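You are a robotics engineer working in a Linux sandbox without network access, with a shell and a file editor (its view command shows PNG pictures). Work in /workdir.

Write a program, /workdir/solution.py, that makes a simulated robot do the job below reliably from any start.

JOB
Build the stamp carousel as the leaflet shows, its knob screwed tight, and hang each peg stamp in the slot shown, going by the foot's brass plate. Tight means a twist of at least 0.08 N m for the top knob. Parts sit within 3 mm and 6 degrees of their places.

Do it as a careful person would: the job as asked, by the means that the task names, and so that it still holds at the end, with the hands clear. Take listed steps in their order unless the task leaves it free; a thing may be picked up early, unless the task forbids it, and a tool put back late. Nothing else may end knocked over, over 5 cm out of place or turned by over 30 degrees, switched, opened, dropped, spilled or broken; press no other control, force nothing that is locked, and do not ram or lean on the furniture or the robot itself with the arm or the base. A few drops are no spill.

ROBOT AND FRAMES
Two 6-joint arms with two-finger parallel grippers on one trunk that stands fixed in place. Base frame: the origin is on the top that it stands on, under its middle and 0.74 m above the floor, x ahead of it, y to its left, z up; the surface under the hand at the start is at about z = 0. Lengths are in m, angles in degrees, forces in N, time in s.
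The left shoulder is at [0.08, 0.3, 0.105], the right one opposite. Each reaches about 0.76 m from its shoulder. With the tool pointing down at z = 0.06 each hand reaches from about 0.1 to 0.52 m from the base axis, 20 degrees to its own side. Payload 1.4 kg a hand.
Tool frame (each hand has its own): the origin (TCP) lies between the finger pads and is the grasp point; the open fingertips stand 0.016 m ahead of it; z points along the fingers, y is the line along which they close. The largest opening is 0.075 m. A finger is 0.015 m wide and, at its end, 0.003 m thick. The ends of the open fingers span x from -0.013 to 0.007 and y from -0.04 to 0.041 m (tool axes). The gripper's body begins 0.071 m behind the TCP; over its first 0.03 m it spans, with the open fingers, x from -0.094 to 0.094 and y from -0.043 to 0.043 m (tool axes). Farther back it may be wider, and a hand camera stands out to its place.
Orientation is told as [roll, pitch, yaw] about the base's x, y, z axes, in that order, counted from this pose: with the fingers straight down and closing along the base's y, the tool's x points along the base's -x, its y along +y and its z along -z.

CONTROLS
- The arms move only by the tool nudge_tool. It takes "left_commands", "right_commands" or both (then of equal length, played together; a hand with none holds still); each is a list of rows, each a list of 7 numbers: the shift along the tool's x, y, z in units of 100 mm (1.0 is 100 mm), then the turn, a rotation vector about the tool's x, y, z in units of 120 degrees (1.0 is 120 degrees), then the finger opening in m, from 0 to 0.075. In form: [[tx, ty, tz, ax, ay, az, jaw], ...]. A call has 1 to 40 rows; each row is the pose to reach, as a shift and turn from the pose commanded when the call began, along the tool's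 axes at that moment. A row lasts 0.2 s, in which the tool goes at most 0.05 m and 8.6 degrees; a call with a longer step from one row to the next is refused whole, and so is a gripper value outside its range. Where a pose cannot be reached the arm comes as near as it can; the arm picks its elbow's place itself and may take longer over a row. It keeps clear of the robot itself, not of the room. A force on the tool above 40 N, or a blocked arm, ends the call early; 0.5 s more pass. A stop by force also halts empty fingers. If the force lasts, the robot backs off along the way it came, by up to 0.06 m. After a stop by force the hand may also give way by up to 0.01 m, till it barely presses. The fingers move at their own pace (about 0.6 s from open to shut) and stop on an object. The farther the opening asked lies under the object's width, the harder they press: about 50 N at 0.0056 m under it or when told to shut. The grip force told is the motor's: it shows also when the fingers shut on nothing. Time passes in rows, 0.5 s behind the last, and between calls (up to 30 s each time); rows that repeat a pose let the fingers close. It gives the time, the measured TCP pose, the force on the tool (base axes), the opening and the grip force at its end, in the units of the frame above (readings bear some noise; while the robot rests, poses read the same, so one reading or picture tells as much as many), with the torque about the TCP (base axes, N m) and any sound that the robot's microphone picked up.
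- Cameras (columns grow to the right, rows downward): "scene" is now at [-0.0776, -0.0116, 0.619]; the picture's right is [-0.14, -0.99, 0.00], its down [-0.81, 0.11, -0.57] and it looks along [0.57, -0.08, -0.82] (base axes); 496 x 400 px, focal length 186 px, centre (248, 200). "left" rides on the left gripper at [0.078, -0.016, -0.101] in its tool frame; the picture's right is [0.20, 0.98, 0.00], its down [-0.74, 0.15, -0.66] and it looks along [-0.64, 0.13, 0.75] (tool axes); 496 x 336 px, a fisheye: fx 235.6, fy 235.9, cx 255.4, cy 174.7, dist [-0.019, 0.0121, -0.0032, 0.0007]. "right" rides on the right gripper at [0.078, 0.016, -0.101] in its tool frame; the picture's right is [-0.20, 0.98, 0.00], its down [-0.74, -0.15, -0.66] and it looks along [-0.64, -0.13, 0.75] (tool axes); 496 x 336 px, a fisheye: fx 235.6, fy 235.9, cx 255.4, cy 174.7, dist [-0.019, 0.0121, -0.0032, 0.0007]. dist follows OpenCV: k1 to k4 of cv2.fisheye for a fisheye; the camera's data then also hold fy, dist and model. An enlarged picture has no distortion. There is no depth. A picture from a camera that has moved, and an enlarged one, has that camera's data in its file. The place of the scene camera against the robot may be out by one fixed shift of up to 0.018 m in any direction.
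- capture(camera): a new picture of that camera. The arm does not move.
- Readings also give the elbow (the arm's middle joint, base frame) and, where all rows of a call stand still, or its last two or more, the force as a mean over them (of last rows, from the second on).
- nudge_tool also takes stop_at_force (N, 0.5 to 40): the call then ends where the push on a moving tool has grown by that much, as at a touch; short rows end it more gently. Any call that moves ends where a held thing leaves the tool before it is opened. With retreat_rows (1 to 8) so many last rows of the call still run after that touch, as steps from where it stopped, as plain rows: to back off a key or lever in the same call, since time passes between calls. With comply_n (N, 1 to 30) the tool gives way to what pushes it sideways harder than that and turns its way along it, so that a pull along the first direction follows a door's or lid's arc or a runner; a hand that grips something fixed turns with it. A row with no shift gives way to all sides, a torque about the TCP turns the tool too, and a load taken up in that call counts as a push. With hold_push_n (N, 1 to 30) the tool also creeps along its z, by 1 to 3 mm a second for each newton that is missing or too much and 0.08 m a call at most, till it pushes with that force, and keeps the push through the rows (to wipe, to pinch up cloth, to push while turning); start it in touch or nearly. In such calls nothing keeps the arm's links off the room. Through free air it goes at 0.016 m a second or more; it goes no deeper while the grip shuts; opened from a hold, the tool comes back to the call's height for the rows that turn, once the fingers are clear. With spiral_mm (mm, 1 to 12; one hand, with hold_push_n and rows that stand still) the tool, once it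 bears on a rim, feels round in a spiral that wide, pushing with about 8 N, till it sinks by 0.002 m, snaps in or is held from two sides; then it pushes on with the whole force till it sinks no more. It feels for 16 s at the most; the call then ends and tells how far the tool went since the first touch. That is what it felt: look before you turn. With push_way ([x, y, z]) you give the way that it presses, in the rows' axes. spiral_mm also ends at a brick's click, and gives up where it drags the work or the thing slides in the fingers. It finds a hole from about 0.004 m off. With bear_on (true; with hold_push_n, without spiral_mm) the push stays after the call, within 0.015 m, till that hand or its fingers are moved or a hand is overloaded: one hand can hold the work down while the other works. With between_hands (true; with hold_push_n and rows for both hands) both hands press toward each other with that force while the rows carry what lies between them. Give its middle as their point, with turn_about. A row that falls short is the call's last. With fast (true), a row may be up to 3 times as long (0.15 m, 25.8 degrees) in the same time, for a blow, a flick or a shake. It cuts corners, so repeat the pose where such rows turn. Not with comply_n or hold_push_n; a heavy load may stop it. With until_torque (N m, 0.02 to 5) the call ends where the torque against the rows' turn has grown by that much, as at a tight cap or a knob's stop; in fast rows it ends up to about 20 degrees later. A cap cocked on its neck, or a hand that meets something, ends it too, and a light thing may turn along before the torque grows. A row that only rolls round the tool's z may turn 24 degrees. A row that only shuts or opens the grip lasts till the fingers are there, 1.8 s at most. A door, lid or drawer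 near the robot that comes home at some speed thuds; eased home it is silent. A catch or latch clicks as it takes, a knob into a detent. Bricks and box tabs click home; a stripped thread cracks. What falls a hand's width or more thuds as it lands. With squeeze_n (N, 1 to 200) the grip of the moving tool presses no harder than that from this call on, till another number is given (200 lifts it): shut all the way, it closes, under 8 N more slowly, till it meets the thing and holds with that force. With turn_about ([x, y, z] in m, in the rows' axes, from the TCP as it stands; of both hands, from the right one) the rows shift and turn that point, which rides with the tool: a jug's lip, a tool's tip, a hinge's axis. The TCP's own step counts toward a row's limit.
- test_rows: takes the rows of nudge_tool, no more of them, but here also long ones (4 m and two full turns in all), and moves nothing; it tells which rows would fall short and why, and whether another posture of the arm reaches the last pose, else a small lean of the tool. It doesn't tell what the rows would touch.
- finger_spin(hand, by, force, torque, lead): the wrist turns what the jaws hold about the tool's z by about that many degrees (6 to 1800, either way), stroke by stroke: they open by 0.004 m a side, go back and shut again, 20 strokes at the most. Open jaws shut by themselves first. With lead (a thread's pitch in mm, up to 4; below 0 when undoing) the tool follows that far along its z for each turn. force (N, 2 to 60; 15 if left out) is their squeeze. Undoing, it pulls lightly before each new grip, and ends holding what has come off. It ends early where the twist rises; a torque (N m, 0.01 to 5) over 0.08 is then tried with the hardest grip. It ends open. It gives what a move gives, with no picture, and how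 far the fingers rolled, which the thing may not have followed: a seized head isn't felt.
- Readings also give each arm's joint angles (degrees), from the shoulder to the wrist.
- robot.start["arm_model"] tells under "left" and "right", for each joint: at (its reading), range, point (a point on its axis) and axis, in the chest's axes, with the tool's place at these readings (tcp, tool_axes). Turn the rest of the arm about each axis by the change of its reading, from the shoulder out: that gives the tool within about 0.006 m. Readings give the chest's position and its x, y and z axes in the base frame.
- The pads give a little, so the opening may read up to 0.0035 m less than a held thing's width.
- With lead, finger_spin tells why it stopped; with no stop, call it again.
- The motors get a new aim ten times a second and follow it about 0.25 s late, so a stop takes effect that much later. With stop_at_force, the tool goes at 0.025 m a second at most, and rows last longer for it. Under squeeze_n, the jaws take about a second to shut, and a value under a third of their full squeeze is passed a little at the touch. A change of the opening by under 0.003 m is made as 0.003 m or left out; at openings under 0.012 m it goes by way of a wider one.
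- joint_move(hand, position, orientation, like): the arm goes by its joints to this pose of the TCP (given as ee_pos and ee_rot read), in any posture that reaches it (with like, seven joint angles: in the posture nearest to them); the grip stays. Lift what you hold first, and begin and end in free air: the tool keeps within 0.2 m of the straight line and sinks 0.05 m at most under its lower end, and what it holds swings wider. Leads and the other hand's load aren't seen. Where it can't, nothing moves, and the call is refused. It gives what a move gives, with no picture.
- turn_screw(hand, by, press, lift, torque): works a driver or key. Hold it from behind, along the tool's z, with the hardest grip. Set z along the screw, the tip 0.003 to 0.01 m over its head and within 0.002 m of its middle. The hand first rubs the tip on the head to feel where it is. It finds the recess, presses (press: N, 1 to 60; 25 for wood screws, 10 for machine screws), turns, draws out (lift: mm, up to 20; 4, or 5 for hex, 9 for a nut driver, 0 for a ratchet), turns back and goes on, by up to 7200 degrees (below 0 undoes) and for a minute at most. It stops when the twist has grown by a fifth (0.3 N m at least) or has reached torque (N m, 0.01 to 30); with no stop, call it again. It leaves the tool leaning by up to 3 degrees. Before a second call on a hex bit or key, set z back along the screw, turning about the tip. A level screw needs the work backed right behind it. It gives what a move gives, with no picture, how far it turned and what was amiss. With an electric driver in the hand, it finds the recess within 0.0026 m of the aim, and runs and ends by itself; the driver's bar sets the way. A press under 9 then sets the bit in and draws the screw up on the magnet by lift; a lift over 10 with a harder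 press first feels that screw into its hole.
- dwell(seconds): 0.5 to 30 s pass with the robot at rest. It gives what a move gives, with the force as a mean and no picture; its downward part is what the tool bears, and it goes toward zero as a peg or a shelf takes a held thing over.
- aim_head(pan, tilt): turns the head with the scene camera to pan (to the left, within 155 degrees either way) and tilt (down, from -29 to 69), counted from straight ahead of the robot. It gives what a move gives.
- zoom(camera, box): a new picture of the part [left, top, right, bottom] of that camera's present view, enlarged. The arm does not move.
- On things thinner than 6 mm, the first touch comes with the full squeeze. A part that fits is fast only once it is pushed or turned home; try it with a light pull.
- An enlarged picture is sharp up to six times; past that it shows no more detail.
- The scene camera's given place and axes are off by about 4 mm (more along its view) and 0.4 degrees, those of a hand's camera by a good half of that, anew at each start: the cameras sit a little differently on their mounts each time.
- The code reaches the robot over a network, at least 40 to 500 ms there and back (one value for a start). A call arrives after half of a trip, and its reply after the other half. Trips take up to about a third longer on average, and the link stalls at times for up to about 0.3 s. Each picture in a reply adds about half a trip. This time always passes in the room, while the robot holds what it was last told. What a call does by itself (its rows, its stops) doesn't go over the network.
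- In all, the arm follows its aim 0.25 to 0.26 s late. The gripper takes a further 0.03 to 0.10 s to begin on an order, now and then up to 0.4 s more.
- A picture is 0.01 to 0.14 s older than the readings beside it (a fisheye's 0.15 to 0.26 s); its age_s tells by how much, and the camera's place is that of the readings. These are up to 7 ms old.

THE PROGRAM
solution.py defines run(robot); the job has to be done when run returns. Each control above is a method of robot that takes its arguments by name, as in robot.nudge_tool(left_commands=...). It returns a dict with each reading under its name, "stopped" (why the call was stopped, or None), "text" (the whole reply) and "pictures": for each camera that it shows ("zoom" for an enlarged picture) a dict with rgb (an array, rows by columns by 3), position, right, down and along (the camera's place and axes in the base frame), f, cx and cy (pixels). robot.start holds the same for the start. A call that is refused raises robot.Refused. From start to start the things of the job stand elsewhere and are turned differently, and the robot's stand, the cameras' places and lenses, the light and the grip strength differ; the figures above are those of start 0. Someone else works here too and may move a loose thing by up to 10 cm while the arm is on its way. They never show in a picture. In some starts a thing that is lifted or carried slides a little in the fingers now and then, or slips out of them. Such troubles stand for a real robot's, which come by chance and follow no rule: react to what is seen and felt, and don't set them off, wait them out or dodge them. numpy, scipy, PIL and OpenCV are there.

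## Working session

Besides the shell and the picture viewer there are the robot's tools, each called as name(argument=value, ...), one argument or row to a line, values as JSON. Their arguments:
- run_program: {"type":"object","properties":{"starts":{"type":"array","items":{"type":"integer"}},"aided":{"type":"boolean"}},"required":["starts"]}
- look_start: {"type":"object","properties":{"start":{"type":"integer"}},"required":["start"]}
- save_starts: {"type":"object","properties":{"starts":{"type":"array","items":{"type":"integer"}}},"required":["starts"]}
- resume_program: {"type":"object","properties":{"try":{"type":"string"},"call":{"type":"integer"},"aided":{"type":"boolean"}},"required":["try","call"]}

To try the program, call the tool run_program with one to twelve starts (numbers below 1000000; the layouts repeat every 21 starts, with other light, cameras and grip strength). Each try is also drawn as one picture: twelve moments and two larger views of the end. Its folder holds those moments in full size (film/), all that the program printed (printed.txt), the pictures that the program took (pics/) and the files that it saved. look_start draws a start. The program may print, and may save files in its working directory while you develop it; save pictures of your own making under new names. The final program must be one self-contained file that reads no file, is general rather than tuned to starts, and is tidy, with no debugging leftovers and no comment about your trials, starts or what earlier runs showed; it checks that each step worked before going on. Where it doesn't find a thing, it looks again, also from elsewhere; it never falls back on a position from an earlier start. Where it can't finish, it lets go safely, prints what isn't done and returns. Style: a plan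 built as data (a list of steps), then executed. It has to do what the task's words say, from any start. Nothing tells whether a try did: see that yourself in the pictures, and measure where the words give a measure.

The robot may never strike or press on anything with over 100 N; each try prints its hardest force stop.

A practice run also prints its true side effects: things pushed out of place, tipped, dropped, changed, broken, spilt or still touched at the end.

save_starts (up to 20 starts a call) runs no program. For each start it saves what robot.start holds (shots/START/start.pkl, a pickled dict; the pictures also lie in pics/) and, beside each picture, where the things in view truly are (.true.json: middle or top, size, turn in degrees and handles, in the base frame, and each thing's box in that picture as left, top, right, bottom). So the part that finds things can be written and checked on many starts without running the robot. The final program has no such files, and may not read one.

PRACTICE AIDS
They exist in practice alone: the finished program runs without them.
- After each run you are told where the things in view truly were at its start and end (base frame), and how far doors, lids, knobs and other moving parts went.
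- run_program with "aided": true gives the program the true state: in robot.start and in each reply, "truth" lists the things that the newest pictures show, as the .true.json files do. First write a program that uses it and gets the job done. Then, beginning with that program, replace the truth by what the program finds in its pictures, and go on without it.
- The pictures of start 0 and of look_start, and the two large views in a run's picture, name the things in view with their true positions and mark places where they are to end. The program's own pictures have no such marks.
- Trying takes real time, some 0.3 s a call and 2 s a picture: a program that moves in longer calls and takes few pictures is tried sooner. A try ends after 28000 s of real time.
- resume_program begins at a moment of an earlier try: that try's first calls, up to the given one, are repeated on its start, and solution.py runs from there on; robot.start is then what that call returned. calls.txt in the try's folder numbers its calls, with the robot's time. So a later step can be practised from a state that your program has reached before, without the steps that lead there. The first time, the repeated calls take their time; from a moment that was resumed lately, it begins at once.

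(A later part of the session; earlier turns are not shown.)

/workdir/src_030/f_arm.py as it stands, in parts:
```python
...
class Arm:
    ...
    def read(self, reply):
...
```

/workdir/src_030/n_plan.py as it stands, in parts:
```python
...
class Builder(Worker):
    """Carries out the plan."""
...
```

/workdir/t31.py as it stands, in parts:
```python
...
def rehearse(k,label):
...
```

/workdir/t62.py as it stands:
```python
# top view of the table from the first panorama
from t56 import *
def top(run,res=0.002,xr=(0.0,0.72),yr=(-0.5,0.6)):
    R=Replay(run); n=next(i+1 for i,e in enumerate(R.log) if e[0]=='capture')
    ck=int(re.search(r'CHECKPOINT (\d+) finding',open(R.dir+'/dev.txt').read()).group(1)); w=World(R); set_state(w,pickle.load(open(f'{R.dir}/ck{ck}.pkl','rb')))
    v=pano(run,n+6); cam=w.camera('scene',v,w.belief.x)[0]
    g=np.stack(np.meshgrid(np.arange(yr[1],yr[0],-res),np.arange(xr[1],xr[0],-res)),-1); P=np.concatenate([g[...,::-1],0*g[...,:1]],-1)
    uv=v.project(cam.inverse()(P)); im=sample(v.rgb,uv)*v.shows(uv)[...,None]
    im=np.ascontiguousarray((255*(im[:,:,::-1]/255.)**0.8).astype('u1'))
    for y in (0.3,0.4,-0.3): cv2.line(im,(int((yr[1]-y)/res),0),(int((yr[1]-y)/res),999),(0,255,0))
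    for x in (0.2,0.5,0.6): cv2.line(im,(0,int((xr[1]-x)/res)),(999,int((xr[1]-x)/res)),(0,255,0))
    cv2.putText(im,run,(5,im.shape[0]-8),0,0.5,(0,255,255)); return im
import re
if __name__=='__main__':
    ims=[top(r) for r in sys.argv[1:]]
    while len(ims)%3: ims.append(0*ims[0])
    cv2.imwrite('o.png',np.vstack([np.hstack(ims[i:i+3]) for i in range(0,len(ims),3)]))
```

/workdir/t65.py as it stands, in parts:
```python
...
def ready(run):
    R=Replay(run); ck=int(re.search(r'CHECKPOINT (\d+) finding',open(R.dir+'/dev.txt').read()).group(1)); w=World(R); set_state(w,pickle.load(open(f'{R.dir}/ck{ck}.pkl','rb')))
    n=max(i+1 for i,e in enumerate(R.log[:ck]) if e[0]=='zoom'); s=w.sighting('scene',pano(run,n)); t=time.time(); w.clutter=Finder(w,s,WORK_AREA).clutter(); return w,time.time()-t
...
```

```bash
cd /workdir && cat src/n_plan.py dev.py
```

```text
# ---------------------------------------------------------------- the plan

# The ways of fitting a part: its kind of seat, the skill that fits it, and the skill that finishes and confirms it.
THREADING = SpindleSeat, Worker.thread, Worker.confirm_threaded
HANGING = SlotSeat, Worker.hang, Worker.confirm_hung
SCREWING = StudSeat, Worker.start_knob, Worker.tighten


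class Job:
    """Any one of these parts is to go to a seat."""

    def __init__(self, name, choices, way, *place):
        self.name, self.choices, self.place = name, choices, place
        self.seat_kind, self.fit, self.finish = way
        self.part, self.looks, self.misses, self.done = None, 0, 0, False

    def seat(self, world, part):
        return self.seat_kind(world, part, *self.place)


def make_plan():
    """The leaflet's steps in their order. The jobs within one step may go in any order."""
    collars, sleeves = ('collar1', 'collar2'), ('sleeve1', 'sleeve2')
    return [
        [Job('the lower collar', collars, THREADING, 12 * MM)],
        [Job('the lower sleeve', sleeves, THREADING, 20 * MM)],
        [Job('the large wheel', ['lwheel'], THREADING, 56 * MM)],
        [Job(f'the large {colour} stamp', [colour], HANGING, 'lwheel', slot) for slot, colour in enumerate(LARGE)],
        [Job('the upper sleeve', sleeves, THREADING, 74 * MM)],
        [Job('the small wheel', ['swheel'], THREADING, 110 * MM)],
        [Job(f'the small {colour} stamp', [colour], HANGING, 'swheel', slot) for slot, colour in enumerate(SMALL)],
        [Job('the upper collar', collars, THREADING, 128 * MM)],
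        [Job('the knob', ['knob'], SCREWING, 136 * MM)],
    ]


class Builder(Worker):
    """Carries out the plan."""
    ATTEMPTS = 8

    def part_for(self, job):
        """The job's part: the one on its seat or in a hand, else the one on the table that is nearest to the foot."""
        if job.part and job.part.mounted and job.part.known:
            return job.part
        parts = [part for part in map(self.world.parts.get, job.choices) if part.known and not part.mounted]
        if not parts or not self.world.foot.known:
            raise Trouble('a part is not found')
        return min(parts, key=lambda part: (not part.held, self.from_foot(part)))

    def from_foot(self, part):
        return norm(self.world.pose(part).p - self.world.pose(self.world.foot).p)

    def in_order(self, jobs):
        """The jobs that are not done, one by one: next is that whose part is nearest to the foot, of those whose seat is free."""
        def rank(job):
            try:
                part = self.part_for(job)
            except Trouble:
                return 2, 0
            return bool(job.seat(self.world, part).blockers()), self.from_foot(part)

        waiting = [job for job in jobs if not job.done]
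        while waiting:
            yield waiting.pop(waiting.index(min(waiting, key=rank)))

    def spare_seats(self, part):
        """Places on the table for a part, each with its arm. It stays the way up that it is; a lying one is laid across."""
        world, pose = self.world, self.world.pose(part)
        slope = -pose.axis @ part.parent.pose.axis if part.held else pose.axis[2]
        rest = Pose() if slope > 0.7 else on_its_side(part) if slope > -0.75 else on_its_head(part)
        for arm in [part.parent] if part.held else sorted(self.arms, key=lambda arm: norm(arm.shoulder - pose.p)):
            for place in spare_places(world, part, arm):
                for across in vec(80, -80)[:1 + (abs(rest.axis[2]) < 0.5)] * DEG:
                    yield arm, TableSeat(Space(world, [part]), Pose(place, rot_z(azimuth(place - arm.shoulder) + across)) @ rest)

    def move_to_spare(self, part):
        """Moves a part, or puts a held one down, to a roomy place. Tells whether there was a way to."""
        for arm, seat in list(self.spare_seats(part)):
            if not part.held:
                pick = choose_pick(self.world, part, seat, [arm])
                if not pick:
                    continue
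                self.take(part, pick)
            choice = choose_turn(seat, [self.grip_on(part)])
            if choice:
                self.put_down(part, seat, *choice)
                return True
        return False

    def set_aside(self, part):
        """Gets a part out of the way. Where the fingers find no room round it, a neighbour makes way for the next attempt."""
        if not self.move_to_spare(part):
            if part.loose:
                any(map(self.move_to_spare, Space(self.world, [part]).neighbours([self.world.pose(part)], skin_points(part), 0.03)))
            raise Trouble(f'there is no way to set {part.name} aside')

    def empty_hands(self, but=None):
        for part in filter(None, map(self.load, self.arms)):
            if part is not but:
                self.set_aside(part)

    def make_room(self, plan):
        """Goes through the plan in thought, and sets aside the parts that the growing carousel would shut in."""
        world, shut_in = self.world, []
        self.empty_hands()
        with world.supposing():
            for job in (job for step in plan for job in self.in_order(step)):
                part = self.part_for(job)
                seat = job.seat(world, part)
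                if world.parts['lwheel'].mounted and self.from_foot(part) < 0.18:
                    pick = choose_pick(world, part, seat, self.arms)
                    if not pick or pick.crowding > 8:
                        shut_in.append(part)
                world.put(part, seat.parent, seat.home, np.zeros(6))
        for part in shut_in:
            self.set_aside(part)

    def pick_for(self, job, part):
        world, seat = self.world, job.seat(self.world, part)
        return choose_pick(world, part, seat if upright(world.pose(part)) else OtherHand(world, part, seat), self.arms)

    def fetch(self, job, part):
        """Frees the job's seat and takes its part."""
        world = self.world
        while job.seat(world, part).blockers():
            self.set_aside(job.seat(world, part).blockers()[0])
        if part.name == 'lwheel' or part.last_place is not None and not part.keyed and part not in self.steady:
            self.examine(part)
        pick = self.pick_for(job, part)
        if not pick:
            self.set_aside(part)
            raise Trouble(f'{part.name} was hard to reach')
        self.take(part, pick)

    def mount(self, job, part):
        """Brings the job's part to its seat. Returns the arm that did it."""
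        if part.held and job.misses >= 2:
            self.set_aside(part)
            part.last_place = self.world.pose(part).p
        if not part.held:
            job.misses = 0
            self.fetch(job, part)
        seat = job.seat(self.world, part)
        ready = not seat.blockers() and (self.grip_on(part).from_above or self.pass_over(part, seat))
        choice = ready and choose_turn(seat, [self.grip_on(part)])
        if not choice:
            self.set_aside(part)
            raise Trouble(f'{part.name} needs another grip')
        job.part, job.looks, job.misses = part, 0, job.misses + 1
        job.fit(self, part, seat, *choice)
        return choice[0].arm

    def revisit(self, job, part):
        """Brings a hand over a part that is on its seat. Returns that arm."""
        seat = job.seat(self.world, part)
        grip, turn = self.grip_at(part, seat)
        self.hover(grip.arm, grip.tool(seat.over, turn), grip.ajar)
        return grip.arm

    def attempt(self, job):
        """Fits the job's part and makes sure of it. A part that went home by feel, and that two looks do not refute, counts."""
        world, part = self.world, self.part_for(job)
        self.empty_hands(but=part)
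        arm = self.revisit(job, part) if part.mounted else self.mount(job, part)
        seat = job.seat(world, part)
        seen, job.looks = job.finish(self, part, seat, arm), job.looks + 1
        if seen is False:
            if not part.keyed:
                self.seek_fallen(part)
            raise Trouble(f'{part.name} is not seen on its seat')
        if seen is None and job.looks < 2:
            raise Trouble(f'{part.name} needs a second look')
        job.done = True

    def seek_fallen(self, part):
        """Looks on the table for a part that was not seen on its seat. If it is not there, the seat has to be looked at again."""
        place = part.parent, self.world.local(part), HUNG, part.pivot
        self.world.lose(part)
        try:
            self.recover()
        finally:
            if not part.known:
                self.world.put(part, *place)

    def recover(self):
        """Brings the hands into free air and looks for missing parts."""
        for arm in self.arms:
            self.back_out(arm)
        if self.world.unknown():
            self.survey()

    def persist(self, name, action, *arguments):
        """Tries an action till it works or the attempts are used up, shunning the poses at which it went wrong."""
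        self.steady = set()
        for arm in self.arms:
            arm.target, arm.mishaps = None, []
        for attempt in range(self.ATTEMPTS):
            try:
                if attempt:
                    self.recover()
                return action(*arguments)
            except Trouble as trouble:
                print(f'{name}: {trouble}')
                for arm in self.arms:
                    arm.target, arm.mishaps = None, arm.mishaps + [arm.target] * bool(arm.target)

    def inspect(self, jobs):
        """Looks at the carousel from the head, and reopens the jobs whose stamps seem to have left their seats."""
        world = self.world
        self.park_both()
        seen = world.measure(world.zoom('scene', world.pose(world.foot)(SPINDLE_TOP / 2 * UP), 0.22))
        for job in jobs:
            if job.done and job.seat_kind is SlotSeat and (seen.get(job.part.name) is False or self.off_seat(job.part, job.seat(world, job.part)) > 2.5 * MM):
                job.done = False

    def complete(self, jobs):
        """Works through the jobs, inspects them and mends what is amiss. Tells whether all are done."""
        for job in self.in_order(jobs):
            self.persist(job.name, self.attempt, job)
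        if len(jobs) > 1:
            self.persist('the inspection', self.inspect, jobs)
            for job in self.in_order(jobs):
                self.persist(job.name, self.attempt, job)
        return all(job.done for job in jobs)

    def wind_up(self):
        self.recover()
        self.empty_hands()
        self.park_both()

    def build(self, plan):
        jobs = [job for step in plan for job in step]
        self.persist('finding the parts', self.get_ready)
        self.persist('making room', self.make_room, plan)
        for step in plan + [jobs]:
            if not self.complete(step):
                break
        self.persist('clearing the hands', self.wind_up)
        undone = [job.name for job in jobs if not job.done]
        print('Not done: ' + ', '.join(undone) if undone else 'The carousel is built.')


def run(robot):
    Builder(World(robot)).build(make_plan())

# ======== dev helpers
import pickle, time, os, traceback
class Logged:
    def __init__(s, robot):
        s.robot=robot; s.start=robot.start; s.Refused=robot.Refused; s.log=[]; s.n=0
    def __getattr__(s, name):
        f=getattr(s.robot,name)
        def g(**kw):
            t=time.time(); s.n+=1
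            r=f(**kw)
            k={a:b for a,b in r.items() if a not in('pictures',)}
            k['pictures']={c:{a:b for a,b in p.items() if a!='rgb'} for c,p in r.get('pictures',{}).items()}
            s.log.append((name,kw,k,time.time()-t))
            return r
        return g
    def save(s): pickle.dump(s.log,open('log.pkl','wb'))
OFFLINE=os.path.basename(os.getcwd())=='workdir'; SNAP=True
_LOG=open('/dev/null' if OFFLINE else 'dev.txt','w')
def note(*a): print(*a,file=_LOG,flush=True)
np.set_printoptions(precision=1,suppress=True,linewidth=200)
_U=np.repeat([1e3,57.3],3)
def _overlay(w,s):
    view=s.view; im=(255*(view.rgb[:,:,::-1]/255.)**0.7).astype('u1'); x=w.belief.x
    for o in outlines(view,w.camera(s.camera,view,x)[0],{k:b[:2] for k,b in w.bodies(s.camera,x).items()}):
        if o.piece.material=='robot' or o.piece.kind=='rim': continue
        for p in o.uv[o.free]: cv2.circle(im,tuple(np.round(p*8).astype(int)),5,(0,255,0),-1,cv2.LINE_AA,3)
    return im
_measure=World.measure; _fit=World.fit
def _ff(w,*a,**k):
    r=_fit(w,*a,**k)
    if getattr(w,'_grab',False): w.tallies=r[2]; w._grab=False
    return r
World.fit=_ff
def _m(w,s,*a,**k):
    w._grab=True
    if k.get('aligned') or OFFLINE: return _measure(w,s,*a,**k)
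    os.makedirs('m',exist_ok=True); n=w.robot.n
    if SNAP: st=state_of(w); st['P']=st['P']; st['camera']=s.camera; st['names']=a[0] if a else None; pickle.dump(st,open(f'm/{n:04d}.pkl','wb'))
    before=w.frames(w.belief.x); v=_measure(w,s,*a,**k); after=w.frames(w.belief.x)
    cv2.imwrite(f'm/{n:04d}.jpg',_overlay(w,s))
    t=f'{n} see {s.camera} {"zoom" if s.view.dist is None else "full"} n={sum(x.found for x in w.tallies.values()):.0f} low='+','.join(f'{k}:{x.share:.2f}/{x.count:.0f}'+'!'*(v.get(k)==False) for k,x in w.tallies.items() if x.share<0.65 and x.count>6)
    for a in w.arms.values():
        if a.name==s.camera: t+=f' dtool={before[a][0].twist_to(after[a][0])*_U}'
    for p in w.parts.values():
        if p.known and isinstance(p.parent,Arm):
            L=w.local(p); F=w.pose(w.foot).inverse()@w.pose(p); sp=w.tallies.get(p.name,Tally()); sp=sp.share,sp.count
            t+=f' held {p.name} {sp[0]:.2f}/{sp[1]:.0f} off={w.belief.x[w.belief.at[p.name]]*_U} onfoot={F.p*1e3} lean={F.axis[:2]*57.3}'+(f' yaw={azimuth(F.R[:,0])/DEG:.1f}' if p.keyed else '')
    note(t); return v
World.measure=_m
_play=Mover.play
def _r(m,arm,aims,**k):
    def log(stopped):
        r=[e for e in m.world.robot.log[-2:] if e[0]=='nudge_tool'][-1][2]
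        note(f"{m.world.robot.n} move {arm.name} {len(aims)} t={r['clock']} at={arm.pose.p*1e3} miss={arm.reading.twist_to(aims[-1])*_U} w={arm.opening*1e3:.1f} F={r[arm.name+'_wrist_force']} T={r[arm.name+'_torque']}",r['stopped'] or '',r.get('sound') or r.get('sounds') or [l for l in r['text'].split('\n') if 'sound' in l or 'hear' in l] or '')
    try: r=_play(m,arm,aims,**k)
    except Trouble: log(None); raise
    log(r); return r
Mover.play=_r
_print=print
def print(*a,**k):
    if 'file' not in k and not OFFLINE: note('PRINT',*a)
    _print(*a,**k)
_take=Worker.take
def _t(k,part,pick):
    note('=====',part.name,pick.grip.arm.name,'tilt %.0f spin %.0f cost %.1f/%.1f'%(pick.grip.tilt/DEG*np.sign(pick.grip.on_part.axis[0]),pick.spin/DEG,pick.cost,pick.crowding),'at',k.world.pose(part).p*1e3,'out',pick.way_out*1e3); return _take(k,part,pick)
Worker.take=_t
_find=Finder.find; _best=Finder.best
def _b(f,part,rests):
    r=_best(f,part,rests); f.scores[part.name]=max(f.scores.get(part.name,0),r[0]); return r
def _f(f,parts):
    parts=list(parts); f.scores={}; _find(f,parts); w=f.world
    note('find',f.sighting.camera,' '.join(f"{p.name}:{f.scores[p.name]:.2f}"+(f'@{w.pose(p).p*1e3}{w.pose(p).axis}' if p.known and p.last_place is not None else '') for p in parts))
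Finder.find=_f; Finder.best=_b
_do=Builder.persist
def _d(k,name,action,*args):
    t=time.time(); c=time.process_time(); n=k.world.robot.n; _do(k,name,action,*args); w=k.world
    job=args[0] if args and isinstance(args[0],Job) else None
    use='calls %d real %.0f cpu %.0f'%(w.robot.n-n,time.time()-t,time.process_time()-c)
    if job and job.done:
        L=w.local(job.part); home=job.seat(w,job.part).home; v=Pose(job.part.pivot*UP); d=(home@v).inverse()@L@v
        W=w.parts['swheel' if w.parts['swheel'].mounted else 'lwheel']
        note('DONE',job.name,'off',d.p*1e3,rotvec(d.R)/DEG,'wheel',rotvec(w.local(W).R)/DEG if W.mounted else '',use)
    else: note('FAILED' if job else 'END',name,use)
    checkpoint(k,name)
Builder.persist=_d
_glide=Mover.glide
PLAN=make_plan()
def _pp(p): return p.p,p.R
def state_of(w,worker=None):
    return dict(x=w.belief.x.copy(),P=w.belief.P.astype('f8' if worker else 'f4'),white=w.white,fence=w.fence,clutter=w.clutter,n=w.robot.n,
        views={k:dict(v.__dict__,rgb=None,stated=(v.stated.p,v.stated.R)) for k,v in w.full_view.items()},
        parts={k:(p.parent.name if p.parent else None,(p.rest.p,p.rest.R) if p.rest is not None else None) for k,p in w.parts.items()},
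        extra={k:{a:b for a,b in p.__dict__.items() if isinstance(b,(bool,int,float,str)) or a=='last_place'} for k,p in w.parts.items()},
        readings={k:(a.reading.p,a.reading.R,a.joints,a.opening) for k,a in w.arms.items()},
        commands={k:(_pp(a.command),a.droop.copy(),[_pp(p) for p in a.way_back]) for k,a in w.arms.items()},
        jobs={j.name:j.part.name for s in PLAN for j in s if j.part},done={j.name:j.done for s in PLAN for j in s},
        arms={k:(a.lag,a.base_angle,a.mount.p,a.mount.R,a.jaw) for k,a in w.arms.items()})
def set_state(w,st,wk=None):
    w.belief.x,w.belief.P,w.white,w.fence=st['x'].copy(),st['P'].astype(float),st['white'],st['fence']
    w.clutter=st.get('clutter',[])
    for k,d in st['views'].items(): v=View.__new__(View); v.__dict__=dict(d,stated=Pose(*d['stated'])); w.full_view[k]=v
    for k,(par,rest) in st['parts'].items():
        p=w.parts[k]; p.parent=w.arms.get(par) or w.parts.get(par); p.rest=rest and Pose(*rest); p.__dict__.update(st.get('extra',{}).get(k,{}))
    for k,(lag,b,p,R,j) in st['arms'].items():
        a=w.arms[k]; a.lag,a.base_angle,a.mount,a.jaw=lag,b,Pose(p,R),j
        if 'readings' in st: r=st['readings'][k]; a.reading,a.joints,a.opening=Pose(r[0],r[1]),r[2],r[3]
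        a.mishaps=[]; a.held_width=a.opening
        if 'commands' in st: c=st['commands'][k]; a.command,a.droop,a.way_back=Pose(*c[0]),c[1].copy(),[Pose(*p) for p in c[2]]
    for s in PLAN:
        for j in s: j.part=w.parts.get(st.get('jobs',{}).get(j.name)); j.done=st.get('done',{}).get(j.name,bool(j.part and j.part.mounted)); j.looks=0
def checkpoint(worker,label):
    w=worker.world; w.call('dwell',seconds=0.5)
    pickle.dump(state_of(w,worker),open(f'ck{w.robot.n}.pkl','wb')); note('CHECKPOINT',w.robot.n,label); w.robot.save()
def restore(robot,run,n):
    st=pickle.load(open(f'/workdir/runs/{run}/ck{n}.pkl','rb')); first=robot.start
    robot.start=pickle.load(open(f'/workdir/runs/{run}/start.pkl','rb')); pickle.dump(robot.start,open('start.pkl','wb'))
    open('first.txt','w').write(str(n)); w=World(robot); robot.n=n; wk=Builder(w); set_state(w,st,wk)
    return wk
def begin(robot):
    pickle.dump(dict(robot.start),open('start.pkl','wb')); return Builder(World(robot))
START=int(os.getcwd().split('start')[-1]) if 'start' in os.path.basename(os.getcwd()) else -1
def tb(): return 'CRASH '+'\n'.join(l[:150] for l in traceback.format_exc().split('\n') if not set(l.strip())<=set('~^'))
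def run(robot):
    robot=Logged(robot)
    try: begin(robot).build(PLAN)
    except Exception: note(tb()); _print('CRASH')
    finally: robot.save()
def go_on(k):
    jobs=[j for s in PLAN for j in s]
    for step in PLAN+[jobs]:
        if not all(j.done for j in step) or step is jobs:
            if not k.complete(step): break
    k.persist('clearing the hands',k.wind_up); print([j.name for j in jobs if not j.done])
```

```bash
cd /workdir && cat t31.py t65.py t63.py t56.py t61.py lib.py ov.sh lg.sh exp14.py; ls runs | tail -30
```

```text
exec(open('lib.py').read())
# offline rehearsal on real 'ready' checkpoints and on the truth of saved starts
class Fake:
    def __init__(s,st): s.start=pickle.load(open(f'shots/{st}/start.pkl','rb'))
def rehearse(k,label):
    w=k.world; out=[]; t0=time.time()
    k.set_aside=lambda part: aside(part)
    def aside(b):
        for arm,s in k.spare_seats(b):
            p=choose_pick(w,b,s,[arm])
            if p: out.append(f'[{b.name}@{k.from_foot(b)*1e3:.0f}->{s.home.p[:2]} {p.cost:.0f}]'); w.lay(b,s.home,0,0); return
        out.append(f'[{b.name} STUCK]'); w.forget(b)
    plan=[[j for j in s if w.parts[j.choices[0]].known] for s in make_plan()]
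    k.make_room(plan); out.append('(%.0fs)'%(time.time()-t0))
    for step in plan:
        for job in k.in_order(step):
            part=k.part_for(job)
            while job.seat(w,part).blockers(): aside(job.seat(w,part).blockers()[0])
            seat=job.seat(w,part); p=choose_pick(w,part,seat,k.arms)
            out.append(f'{part.name}:NONE' if not p else f'{part.name[:4]}:{p.grip.arm.name[0]}{p.grip.tilt/DEG*np.sign(p.grip.on_part.axis[0]):.0f},c{p.cost:.0f}/{p.crowding:.0f}'+'out'*int(p.way_out.any()))
            w.put(part,seat.parent,seat.home,np.zeros(6))
    print(label,'%.0fs'%(time.time()-t0),' '.join(out),flush=True)
for a in sys.argv[1:]:
    if a.isdigit():
        st=int(a); w=World(Fake(st)); T=truth(st); k=Builder(w)
        for n,p in T.items(): w.lay(w.parts[n],p if w.parts[n].keyed else Pose(p.p),0,0)
        w.fence=fence_around([p.p[:2] for p in T.values()]+[(0.3,-0.33)])
        for arm in k.arms: assert route(Space(w),arm,arm.pose,parking(arm),hand_balls(arm,OPEN))
    else:
        run,n=a.split(':'); w=World(Replay(run)); set_state(w,pickle.load(open(f'runs/{run}/ck{n}.pkl','rb'))); k=Builder(w)
    rehearse(k,a)
# clutter blocks from the survey panorama at the end of get_ready
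from t62 import *
def ready(run):
    R=Replay(run); ck=int(re.search(r'CHECKPOINT (\d+) finding',open(R.dir+'/dev.txt').read()).group(1)); w=World(R); set_state(w,pickle.load(open(f'{R.dir}/ck{ck}.pkl','rb')))
    n=max(i+1 for i,e in enumerate(R.log[:ck]) if e[0]=='zoom'); s=w.sighting('scene',pano(run,n)); t=time.time(); w.clutter=Finder(w,s,WORK_AREA).clutter(); return w,time.time()-t
if __name__=='__main__':
  ims=[]
  for run in sys.argv[1:]:
    w,t=ready(run); g=table_grid(((0,0.72),(-0.5,0.6)),0.002); im=top(run)
    for f in w.clutter:
        ins=((g+0.05*UP)@f[:,:3].T+f[:,3]).max(-1)<0; P=g[ins]
        print(run,len(f),'faces x',P[:,0].min(),P[:,0].max(),'edge y',[round(P[abs(P[:,0]-x)<0.002][:,1].min(),3) for x in (0.25,0.35,0.45) if (abs(P[:,0]-x)<0.002).any()],'t %.2f'%t)
        cs,_=cv2.findContours(np.ascontiguousarray(ins.T[::-1,::-1]).astype('u1'),0,1); cv2.drawContours(im,cs,-1,(0,0,255))
    ims.append(im[:,:280])
  while len(ims)%6: ims.append(0*ims[0])
  cv2.imwrite('o.png',np.vstack([np.hstack(ims[i:i+6]) for i in range(0,min(12,len(ims)),6)]))
import re,glob,sys,numpy as np
rows=[]
for f in sorted(sum([glob.glob(f'runs/{r}_start*/dev.txt') for r in sys.argv[1:]],[])):
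    last=''
    for l in open(f):
        if l.startswith('====='): last=l.split()[1]
        m=re.match(r'(\d+) move (\w+) (\d+) t=\S+ at=\[(.*?)\] miss=\[(.*?)\] w=(\S+) F=\[(.*?)\]',l)
        if m:
            miss=np.array(m[5].split(),float); F=np.array(m[7].split(','),float)
            rows.append((np.linalg.norm(miss[:3]),np.linalg.norm(F),f.split('/')[1],int(m[1]),int(m[3]),last,m[4],miss,F,l.rstrip().split(']')[-1][:40]))
M=np.array([r[0] for r in rows if r[4]>=9]); print('long moves',len(M),np.percentile(M,[50,90,99,99.9]))
for r in rows:
    if (r[4]>=9 and r[0]>6.5 and r[5]!='knob') or r[1]>9 and r[5]!='knob' or r[0]>9: print(r[2],r[3],r[4],r[5],'miss %.1f F %.1f'%r[:2],r[6],r[7][:3],r[8],r[9])
from lib import *
def pano(run,n):
    R=Replay(run); first=int(open(R.dir+'/first.txt').read()) if os.path.exists(R.dir+'/first.txt') else 0
    t=[R.reply(n-first-5+i)['pictures']['zoom'] for i in range(6)]
    return View(dict(t[0],rgb=np.vstack([np.hstack([x['rgb'] for x in t[:3]]),np.hstack([x['rgb'] for x in t[3:]])])))
def load(a):
    run,n=a.split(':'); n=int(n); m=max(k for k in snaps(run) if k<=n); w,s,_=snapshot(run,m)
    if s.camera=='scene' and m==n: s=w.sighting('scene',pano(run,n))
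    w.measure(s)
    if m!=n: s=w.sighting(s.camera,View(Replay(run).reply(n)['pictures']['zoom']))
    return w,s
if __name__=='__main__':
  name=sys.argv[1]
  for a in sys.argv[2:]:
    w,s=load(a); p=w.parts[name]; w.forget(p); f=Finder(w,s,WORK_AREA); f.scores={}; out=[]
    for pose in f.candidates(p,toppled(p),10):
        w.lay(p,pose,3,10); t,q=w.fit_alone(s,p); w.forget(p)
        out.append((t.share*min(1,t.count/12),f'{(q(p.middle*UP)*1e3)[:2].round()} az{azimuth(q.axis)/DEG:.0f} share {t.share:.2f} like {t.likeness:.2f} n {t.count:.0f} '+' '.join(f'{m}:{f.suits(m,q(pts)):.2f}' for m,pts in probes(p))))
    print(a); [print('   ',o[1]) for o in sorted(out,reverse=True)[:3]]
from lib import *
run,n=sys.argv[1].split(':'); R=Replay(run); w=World(R); k=Builder(w); set_state(w,pickle.load(open(f'{R.dir}/ck{n}.pkl','rb')))
p=w.parts[sys.argv[2]]; job=[j for s in PLAN for j in s if p.name in j.choices][0]
print(w.pose(p).p*1e3,w.pose(p).axis,(w.pose(p)(p.middle*UP)-w.pose(w.foot).p)*1e3)
def show(pk): return pk and (pk.grip.arm.name,'cost %.1f/%.1f'%(pk.cost,pk.crowding),'ends' if pk.grip.by_ends else 'across',pk.grip.tool(w.pose(p),pk.spin).axis,pk.way_out*1e3)
t=time.time(); print('direct',show(k.pick_for(job,p)),time.time()-t)
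for arm,seat in list(k.spare_seats(p))[:4]: print(arm.name,seat.home.p*1e3,show(choose_pick(w,p,seat,[arm])))
import os; os.environ['OMP_NUM_THREADS']='1'; os.environ['OPENBLAS_NUM_THREADS']='1'
import pickle,json,glob,sys,time
for f in sorted(glob.glob('/workdir/src/*.py')): exec(compile(open(f).read(),f,'exec'))
from mont import mont
exec(compile(open('/workdir/dev.py').read(),'dev.py','exec'))
np.set_printoptions(precision=2,suppress=True,linewidth=200)
U=np.repeat([1e3,57.3],3)
def truth(start):
    out={}
    for t in json.load(open(f'/workdir/shots/{start}/pics/000_scene.true.json'))['things']:
        n=t['name']; w=n.split()
        k='foot' if 'foot' in n else w[1] if 'collar' in n or 'sleeve' in n or 'stamp' in n else n[0]+'wheel'
        if k in('collar','sleeve'): k+='2' if k+'1' in out else '1'
        out[k]=Pose([t['centre'][0],t['centre'][1],0],rot_z((t['yaw']-90)*DEG))
    return out
class Replay:
    class Refused(Exception): pass
    def __init__(s,run):
        s.dir=f'/workdir/runs/{run}'; s.log=pickle.load(open(s.dir+'/log.pkl','rb')); s.n=0
        files=iter(sorted((f for f in glob.glob(s.dir+'/pics/*.png') if not os.path.basename(f).startswith('000_')),key=lambda f:int(os.path.basename(f).split('_')[0])))
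        s.first=int(open(s.dir+'/dev.txt').read().split()[0])-1 if 0 else 0
        s.files={(n+1,c):next(files,None) for n,e in enumerate(s.log) for c in e[2]['pictures']}
        f=s.dir+'/start.pkl'
        s.start=pickle.load(open(f if os.path.exists(f) else f'/workdir/shots/{run.split("start")[1]}/start.pkl','rb'))
    def reply(s,n):
        name,kw,r,_=s.log[n-1]; r=dict(r)
        r['pictures']={c:dict(p,rgb=cv2.imread(s.files[n,c])[:,:,::-1]) for c,p in r['pictures'].items()}
        return r
    def __getattr__(s,name):
        def g(**kw):
            s.n+=1; assert s.log[s.n-1][0]==name,(s.n,name,s.log[s.n-1][0]); return s.reply(s.n)
        return g
def overlay(w,s,scale=1,gamma=0.7,label=False):
    view=s.view; im=(255*(view.rgb[:,:,::-1]/255.)**gamma).astype('u1'); im=cv2.resize(im,None,fx=scale,fy=scale,interpolation=cv2.INTER_CUBIC)
    x=w.belief.x; seen=set()
    for o in outlines(view,w.camera(s.camera,view,x)[0],{k:b[:2] for k,b in w.bodies(s.camera,x).items()}):
        if o.piece.material=='robot' or o.piece.kind=='rim': continue
        for p in o.uv[o.free]: cv2.circle(im,tuple(np.round(((p+.5)*scale-.5)*8).astype(int)),6,(0,255,0),-1,cv2.LINE_AA,3)
        if label and o.name not in seen: cv2.putText(im,o.name,tuple((o.uv.max(0)*scale).astype(int)),0,0.5,(0,255,255),1); seen.add(o.name)
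    return im

def snapshot(run,n,_c={}):
    """World and sighting as they were just before the measure at call n."""
    if run not in _c: _c[run]=Replay(run)
    R=_c[run]; st=pickle.load(open(f'{R.dir}/m/{n:04d}.pkl','rb')); w=World(R); set_state(w,st)
    first=int(open(R.dir+'/first.txt').read()) if os.path.exists(R.dir+'/first.txt') else 0
    pic=list(R.reply(n-first)['pictures'].values())[0]
    return w,w.sighting(st['camera'],View(pic)),st['names']
def snaps(run): return sorted(int(os.path.basename(f)[:-4]) for f in glob.glob(f'/workdir/runs/{run}/m/*.pkl'))
def verdicts(w,s,names,scale=1,gamma=0.6):
    view=s.view; im=(255*(view.rgb[:,:,::-1]/255.)**gamma).astype('u1'); im=cv2.resize(im,None,fx=scale,fy=scale,interpolation=cv2.INTER_CUBIC)
    x=w.belief.x; cam,cs=w.camera(s.camera,view,x); B=w.bodies(s.camera,x); seen=outlines(view,cam,{k:b[:2] for k,b in B.items()})
    for name in names:
        ps=[o for o in seen if o.name==name and o.free.any()]
        if not ps: continue
        t=Trace(view,name,ps,cam,cs,*B[name][1:]); t.search(s.image,4); t.evidence(0*x,0)
        for p,f,a in zip(t.uv,t.support>0.15,t.alien): cv2.circle(im,tuple(np.round(((p+.5)*scale-.5)*8).astype(int)),9,(0,255,0) if f else (0,0,255) if a else (0,255,255),-1,cv2.LINE_AA,3)
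    return im
#!/bin/bash
# ov.sh run-prefix: overview of troubles
for d in runs/$1_start*; do echo "== $d $(grep -c DONE $d/dev.txt) done, $(tail -n 400 $d/dev.txt | grep -o '^[0-9]* ' | tail -1) calls"; grep 'FAILED\|PRINT\|^find.*@\|CRASH\|Error' $d/dev.txt | grep -v 'is built' | cut -c1-${2:-170}; done
#!/bin/bash
# lg.sh run from to
awk -v a=$2 -v b=$3 '/^[0-9]+ /{n=$1} n>=a && n<=b' runs/$1/dev.txt | sed 's/ T=\[[^]]*\]//; s/  */ /g; s/\[ /[/g' | cut -c1-${4:-210}
def run(robot):
    robot=Logged(robot)
    try:
        k=restore(robot,'028_start33',548)
        go_on(k)
    except Exception: note(tb())
    finally: robot.save()
027_start0
027_start1
027_start2
027_start3
027_start4
028_start11
028_start13
028_start17
028_start19
028_start22
028_start23
028_start30
028_start32
028_start33
028_start34
028_start38
028_start40
029_start33
030_start24
030_start25
030_start26
030_start27
030_start28
030_start29
030_start31
030_start35
030_start36
030_start37
030_start39
030_start42
```

```bash
cd /workdir && cat > t66.py <<'EOF'
# rehearsal with and without clutter
from t65 import *
import sys
args=sys.argv[1:]; sys.argv=sys.argv[:1]
src=open('t31.py').read().split('\n',1)[1].split('for a in sys.argv')[0]; exec(src)
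for run in args:
    w,_=ready(run); rehearse(Builder(w),run)
EOF
(python3 t66.py 030_start24 030_start25 030_start26 030_start27 030_start28 030_start29 030_start31 030_start35 030_start36 030_start37 030_start39 030_start42 > o1.txt 2>&1 &  python3 t66.py 028_start11 028_start13 028_start17 028_start19 028_start22 028_start23 028_start30 028_start32 028_start33 028_start34 028_start38 028_start40 > o2.txt 2>&1; wait); cat o1.txt o2.txt
```

```text
030_start24 16s (4s) coll:l28,c6/0 slee:l28,c4/0 lwhe:r34,c1/0 purp:l36,c8/3out gree:l22,c11/3 teal:l22,c5/0 oran:r30,c5/0 blue:l22,c5/0 red:r22,c4/0 pink:l22,c4/0 yell:l30,c5/0 slee:l28,c1/0 swhe:r28,c1/0 whit:l30,c5/0 brow:r36,c7/0 grey:l36,c8/0 blac:r30,c5/0 coll:l38,c7/3 knob:r34,c1/0
030_start25 19s (6s) coll:l28,c7/0 slee:l28,c4/0 lwhe:r34,c1/0 red:r22,c4/0 teal:l22,c5/0 gree:l30,c5/0 oran:r22,c4/0 blue:l22,c5/0 purp:l22,c4/0 yell:l30,c5/0 pink:l30,c5/1 slee:r34,c1/0 swhe:l28,c1/0 whit:r22,c4/0 grey:r30,c7/0 blac:r22,c4/0 brow:r30,c6/0 coll:l28,c3/0 knob:r34,c2/2
030_start26 17s (5s) coll:l28,c7/1 slee:l34,c5/0 lwhe:r34,c1/0 gree:l30,c6/0 red:r22,c4/0 teal:l22,c5/0 purp:l22,c4/0 oran:l22,c5/0 blue:l22,c5/0 yell:r30,c5/0 pink:l30,c5/1 slee:l28,c1/0 swhe:l28,c1/0 grey:l30,c7/0 whit:r22,c4/0 brow:l36,c5/0 blac:r22,c5/0 coll:l28,c3/0 knob:r34,c1/0
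030_start27 17s (5s) coll:l22,c9/1 slee:l28,c4/0 lwhe:r34,c1/0 gree:l30,c6/1 teal:l22,c5/0 blue:l22,c5/0 red:l22,c5/0 oran:l22,c5/0 purp:l22,c4/0 pink:l22,c4/0 yell:l30,c5/0 slee:r34,c1/0 swhe:r28,c1/0 grey:r30,c7/0 brow:l22,c5/0 whit:l30,c5/0 blac:r30,c5/0 coll:l28,c3/0 knob:r30,c0/0
030_start28 16s (4s) coll:l28,c7/0 slee:l28,c4/0 lwhe:r34,c1/0 teal:l22,c7/1 gree:l22,c5/0 oran:l22,c5/0 red:r22,c4/0 blue:l22,c5/0 yell:l30,c5/0 purp:l22,c4/0 pink:l22,c4/0 slee:l34,c1/0 swhe:r28,c1/0 whit:r22,c4/0 brow:r30,c6/0 blac:r30,c5/0 grey:r30,c8/0 coll:l28,c3/0 knob:l30,c0/0
030_start29 16s [knob@107->[0.14 0.05] 0] (3s) coll:l28,c6/0 slee:l28,c4/0 lwhe:r34,c1/0 gree:r22,c6/0 teal:l22,c6/0 blue:l22,c5/0 pink:l22,c4/0 red:l22,c5/0 oran:l30,c5/0 yell:r22,c5/0 purp:l22,c5/0 slee:l28,c1/0 swhe:r28,c1/0 whit:r22,c4/0 grey:r30,c8/0 brow:l22,c4/0 blac:r14,c7/1 coll:l38,c6/2 knob:l30,c0/0
030_start31 19s [knob@117->[ 0.34 -0.28] 0] (6s) coll:l28,c7/0 slee:l28,c4/0 lwhe:r34,c1/0 teal:l22,c5/0 gree:l30,c5/0 blue:l22,c5/0 pink:l22,c4/0 red:r22,c4/0 oran:l22,c5/0 yell:l30,c5/0 purp:l22,c4/0 slee:l28,c1/0 swhe:l28,c1/0 whit:r22,c4/0 blac:r22,c5/0 brow:r30,c6/0 grey:r30,c7/0 coll:l28,c3/0 knob:r34,c1/0
030_start35 16s (5s) coll:l28,c7/0 slee:l28,c4/0 lwhe:r34,c1/0 gree:l30,c7/2out teal:l22,c5/0 red:r22,c4/0 oran:l22,c5/0 blue:l22,c5/0 purp:l22,c4/0 pink:l30,c5/1 yell:l22,c9/3 slee:l34,c1/0 swhe:l28,c1/0 whit:r30,c5/0 brow:l22,c5/0 blac:r22,c4/0 grey:r30,c8/0 coll:l28,c3/0 knob:r34,c1/0
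030_start36 16s (4s) coll:l22,c8/1 slee:l28,c4/0 lwhe:r34,c1/0 gree:l30,c6/1 teal:l22,c5/0 red:r22,c4/0 oran:l22,c5/0 blue:l22,c5/0 yell:l30,c5/0 pink:l22,c5/0 purp:l22,c4/0 slee:l28,c1/0 swhe:l28,c1/0 brow:l22,c4/0 whit:r22,c4/0 blac:r22,c7/2 grey:r30,c10/0 coll:l28,c3/0 knob:r34,c5/4
030_start37 15s (3s) coll:l28,c6/0 slee:l28,c4/0 lwhe:r34,c1/0 blue:l30,c6/1 teal:l22,c5/0 gree:l30,c6/1 red:l22,c5/0 oran:l22,c5/0 yell:l30,c5/0 purp:l22,c4/0 pink:l22,c4/0 slee:r34,c1/0 swhe:r28,c1/0 whit:r22,c4/0 brow:l30,c5/0 grey:r30,c8/0 blac:r22,c5/1 coll:l34,c4/1 knob:l30,c0/0
030_start39 18s (5s) coll:l28,c7/0 slee:l28,c4/0 lwhe:r34,c1/0 gree:l30,c6/0 blue:l22,c5/0 teal:l22,c5/0 red:r22,c4/0 oran:l22,c5/0 purp:l22,c4/0 pink:l22,c4/0 yell:l30,c7/2 slee:l28,c1/0 swhe:l28,c1/0 brow:l30,c5/0 whit:r22,c4/0 blac:r22,c4/0 grey:r22,c10/2 coll:l34,c4/1 knob:l34,c1/1
030_start42 17s (5s) coll:l22,c7/0 slee:l28,c4/0 lwhe:r34,c1/0 gree:l36,c14/6out teal:l22,c5/0 blue:l22,c5/0 red:r22,c4/0 oran:l22,c5/0 yell:l30,c5/0 purp:l22,c4/0 pink:l22,c4/0 slee:l28,c1/0 swhe:l28,c1/0 whit:r22,c5/0 brow:l36,c6/0 blac:r22,c4/0 grey:r30,c8/0 coll:l34,c5/1 knob:l26,c0/0
028_start11 19s [knob@113->[ 0.33 -0.28] 0] (6s) coll:l28,c6/0 slee:l28,c4/0 lwhe:r34,c1/0 gree:l30,c5/0 teal:l22,c5/0 oran:l22,c5/0 red:r22,c4/0 blue:l22,c5/0 yell:l30,c5/0 purp:l22,c4/0 pink:l22,c5/0 slee:l28,c1/0 swhe:l28,c1/0 whit:r22,c4/0 blac:r22,c4/0 brow:r30,c6/0 grey:r-24,c17/1 coll:l38,c5/1 knob:r30,c1/0
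028_start13 16s [knob@109->[0.35 0.24] 0] (3s) coll:l28,c7/0 slee:l28,c4/0 lwhe:r34,c1/0 gree:l30,c7/0 teal:l22,c6/0 blue:l22,c5/0 oran:l30,c5/0 purp:l22,c4/0 red:r22,c4/0 pink:l30,c5/1 yell:r36,c12/6 slee:l28,c1/0 swhe:r28,c1/0 blac:r22,c4/0 whit:r22,c5/0 brow:r30,c7/0 grey:r30,c9/1 coll:l38,c5/1 knob:l30,c0/0
028_start17 19s (6s) coll:l28,c6/0 slee:l28,c4/0 lwhe:r34,c1/0 blue:l30,c6/1 gree:l30,c5/0 teal:l22,c5/0 red:r22,c4/0 pink:l22,c4/0 purp:l22,c4/0 oran:l22,c5/0 yell:l-14,c21/3 slee:l34,c1/0 swhe:r28,c1/0 whit:r22,c4/0 brow:l22,c4/0 blac:r-24,c19/7 grey:r-24,c19/1 coll:l28,c3/0 knob:l34,c5/4
028_start19 17s [knob@115->[0.14 0.07] 0] (5s) coll:l28,c7/0 slee:l28,c4/0 lwhe:r34,c1/0 gree:l30,c8/3out teal:l22,c5/0 red:r22,c4/0 blue:l22,c5/0 oran:l22,c5/0 purp:l22,c4/0 pink:l22,c4/0 yell:l-14,c39/20 slee:l28,c1/0 swhe:l28,c1/0 whit:l22,c4/0 grey:l30,c7/0 brow:r36,c8/0 blac:r22,c5/1 coll:l28,c3/0 knob:l26,c0/0
028_start22 18s [knob@111->[0.38 0.29] 6] (6s) coll:l22,c8/1 slee:l34,c5/0 lwhe:r34,c1/0 gree:l30,c5/0 red:r22,c4/0 pink:l22,c4/0 blue:l22,c5/0 teal:l22,c5/0 oran:l22,c5/0 purp:l22,c4/0 yell:l30,c5/0 slee:l28,c1/0 swhe:l28,c1/0 whit:r22,c4/0 blac:r22,c4/0 brow:l36,c6/1 grey:r30,c8/0 coll:l28,c3/0 knob:l34,c3/3
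028_start23 16s [knob@119->[ 0.24 -0.15] 0] (4s) coll:l28,c7/0 slee:l28,c4/0 lwhe:r34,c1/0 gree:l30,c6/0 red:r22,c4/0 teal:l22,c5/0 blue:l22,c5/0 purp:l22,c4/0 oran:l30,c5/0 yell:l30,c6/1 pink:l30,c6/1 slee:l28,c1/0 swhe:l28,c1/0 whit:r22,c4/0 brow:l36,c6/1 grey:l36,c11/1 blac:r30,c5/0 coll:l34,c5/1 knob:l30,c0/0
028_start30 19s [knob@96->[0.3  0.27] 0] (6s) coll:l28,c7/0 slee:l28,c4/0 lwhe:r34,c1/0 gree:l30,c6/1 teal:l22,c5/0 purp:l22,c4/0 red:r22,c4/0 blue:l22,c5/0 pink:l22,c4/0 oran:l22,c5/0 yell:l22,c11/3 slee:l28,c1/0 swhe:l28,c1/0 whit:r30,c5/0 brow:l22,c4/0 grey:r36,c10/0 blac:r22,c7/1 coll:l28,c3/0 knob:l26,c0/0
028_start32 19s [knob@113->[ 0.33 -0.28] 0] (6s) coll:l28,c6/0 slee:l28,c4/0 lwhe:r34,c1/0 gree:l30,c5/0 teal:l22,c5/0 oran:l22,c5/0 red:r22,c4/0 blue:l22,c5/0 yell:l30,c5/0 purp:l22,c4/0 pink:l22,c5/0 slee:l28,c1/0 swhe:l28,c1/0 whit:r22,c4/0 blac:r22,c4/0 brow:r30,c6/0 grey:r-24,c17/1 coll:l38,c5/1 knob:r30,c0/0
028_start33 19s (6s) coll:l28,c7/0 slee:l28,c4/0 lwhe:r34,c1/0 gree:l30,c5/0 teal:l22,c5/0 red:l22,c5/0 oran:l22,c5/0 blue:l22,c5/0 purp:l22,c4/0 pink:l30,c5/1 yell:l14,c16/6 slee:l28,c1/0 swhe:l28,c1/0 whit:r30,c5/0 blac:r22,c4/0 brow:r30,c6/0 grey:r30,c7/0 coll:l34,c5/1 knob:r30,c1/0
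028_start34 15s [knob@109->[0.34 0.23] 0] (3s) coll:l38,c7/0 slee:l28,c4/0 lwhe:r34,c1/0 gree:l30,c7/0 teal:l22,c6/0 blue:l22,c5/0 oran:l30,c5/0 purp:l22,c4/0 red:r22,c4/0 pink:l30,c5/1 yell:r36,c12/6 slee:l28,c1/0 swhe:r28,c1/0 blac:r22,c4/0 whit:r22,c5/0 brow:r30,c7/0 grey:r30,c9/1 coll:l38,c5/1 knob:l30,c0/0
028_start38 18s (6s) coll:l28,c6/0 slee:l28,c4/0 lwhe:r34,c1/0 blue:l30,c6/1 gree:l30,c5/0 teal:l22,c5/0 red:r22,c4/0 pink:l22,c4/0 purp:l22,c4/0 oran:l22,c5/0 yell:l-14,c21/3 slee:l34,c1/0 swhe:r28,c1/0 whit:r22,c4/0 brow:l22,c4/0 blac:r-24,c13/1 grey:r-24,c19/1 coll:l28,c3/0 knob:l34,c5/4
028_start40 17s [knob@114->[0.14 0.06] 0] (5s) coll:l28,c7/0 slee:l28,c4/0 lwhe:r34,c1/0 gree:l30,c8/3out teal:l22,c5/0 red:r22,c4/0 blue:l22,c5/0 oran:l22,c5/0 purp:l22,c4/0 pink:l22,c4/0 yellow:NONE slee:l28,c1/0 swhe:l28,c1/0 whit:l22,c5/0 grey:l30,c7/0 brow:r36,c8/0 blac:r22,c5/1 coll:l28,c3/0 knob:l26,c0/0
```

```bash
cd /workdir && grep '===== yellow' runs/028_start19/dev.txt runs/028_start40/dev.txt runs/028_start17/dev.txt; python3 t65.py 028_start19 028_start40 028_start17 028_start13 028_start33 030_start24; cat t62.py
```

```text
runs/028_start19/dev.txt:===== yellow left tilt -14 spin 20 cost 33.5/14.5 at [144.9 272.5   0. ] out [0. 0. 0.]
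runs/028_start40/dev.txt:===== yellow left tilt -14 spin 10 cost 31.3/12.2 at [146.  269.6   0. ] out [0. 0. 0.]
runs/028_start17/dev.txt:===== yellow left tilt -14 spin 300 cost 22.3/4.5 at [158.1 283.8   0. ] out [0. 0. 0.]
028_start19 64 faces x 0.24 0.578 edge y [np.float64(0.34), np.float64(0.34), np.float64(0.34)] t 0.19
028_start40 60 faces x 0.242 0.578 edge y [np.float64(0.336), np.float64(0.336), np.float64(0.336)] t 0.14
028_start17 56 faces x 0.23800000000000002 0.5740000000000001 edge y [np.float64(0.338), np.float64(0.338), np.float64(0.338)] t 0.14
028_start13 60 faces x 0.24 0.5760000000000001 edge y [np.float64(0.344), np.float64(0.344), np.float64(0.344)] t 0.14
028_start33 52 faces x 0.23800000000000002 0.5740000000000001 edge y [np.float64(0.342), np.float64(0.342), np.float64(0.342)] t 0.14
030_start24 72 faces x 0.23800000000000002 0.5760000000000001 edge y [np.float64(0.336), np.float64(0.336), np.float64(0.336)] t 0.14
# top view of the table from the first panorama
from t56 import *
def top(run,res=0.002,xr=(0.0,0.72),yr=(-0.5,0.6)):
    R=Replay(run); n=next(i+1 for i,e in enumerate(R.log) if e[0]=='capture')
    ck=int(re.search(r'CHECKPOINT (\d+) finding',open(R.dir+'/dev.txt').read()).group(1)); w=World(R); set_state(w,pickle.load(open(f'{R.dir}/ck{ck}.pkl','rb')))
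    v=pano(run,n+6); cam=w.camera('scene',v,w.belief.x)[0]
    g=np.stack(np.meshgrid(np.arange(yr[1],yr[0],-res),np.arange(xr[1],xr[0],-res)),-1); P=np.concatenate([g[...,::-1],0*g[...,:1]],-1)
    uv=v.project(cam.inverse()(P)); im=sample(v.rgb,uv)*v.shows(uv)[...,None]
    im=np.ascontiguousarray((255*(im[:,:,::-1]/255.)**0.8).astype('u1'))
    for y in (0.3,0.4,-0.3): cv2.line(im,(int((yr[1]-y)/res),0),(int((yr[1]-y)/res),999),(0,255,0))
    for x in (0.2,0.5,0.6): cv2.line(im,(0,int((xr[1]-x)/res)),(999,int((xr[1]-x)/res)),(0,255,0))
    cv2.putText(im,run,(5,im.shape[0]-8),0,0.5,(0,255,255)); return im
import re
if __name__=='__main__':
    ims=[top(r) for r in sys.argv[1:]]
    while len(ims)%3: ims.append(0*ims[0])
    cv2.imwrite('o.png',np.vstack([np.hstack(ims[i:i+3]) for i in range(0,len(ims),3)]))
```

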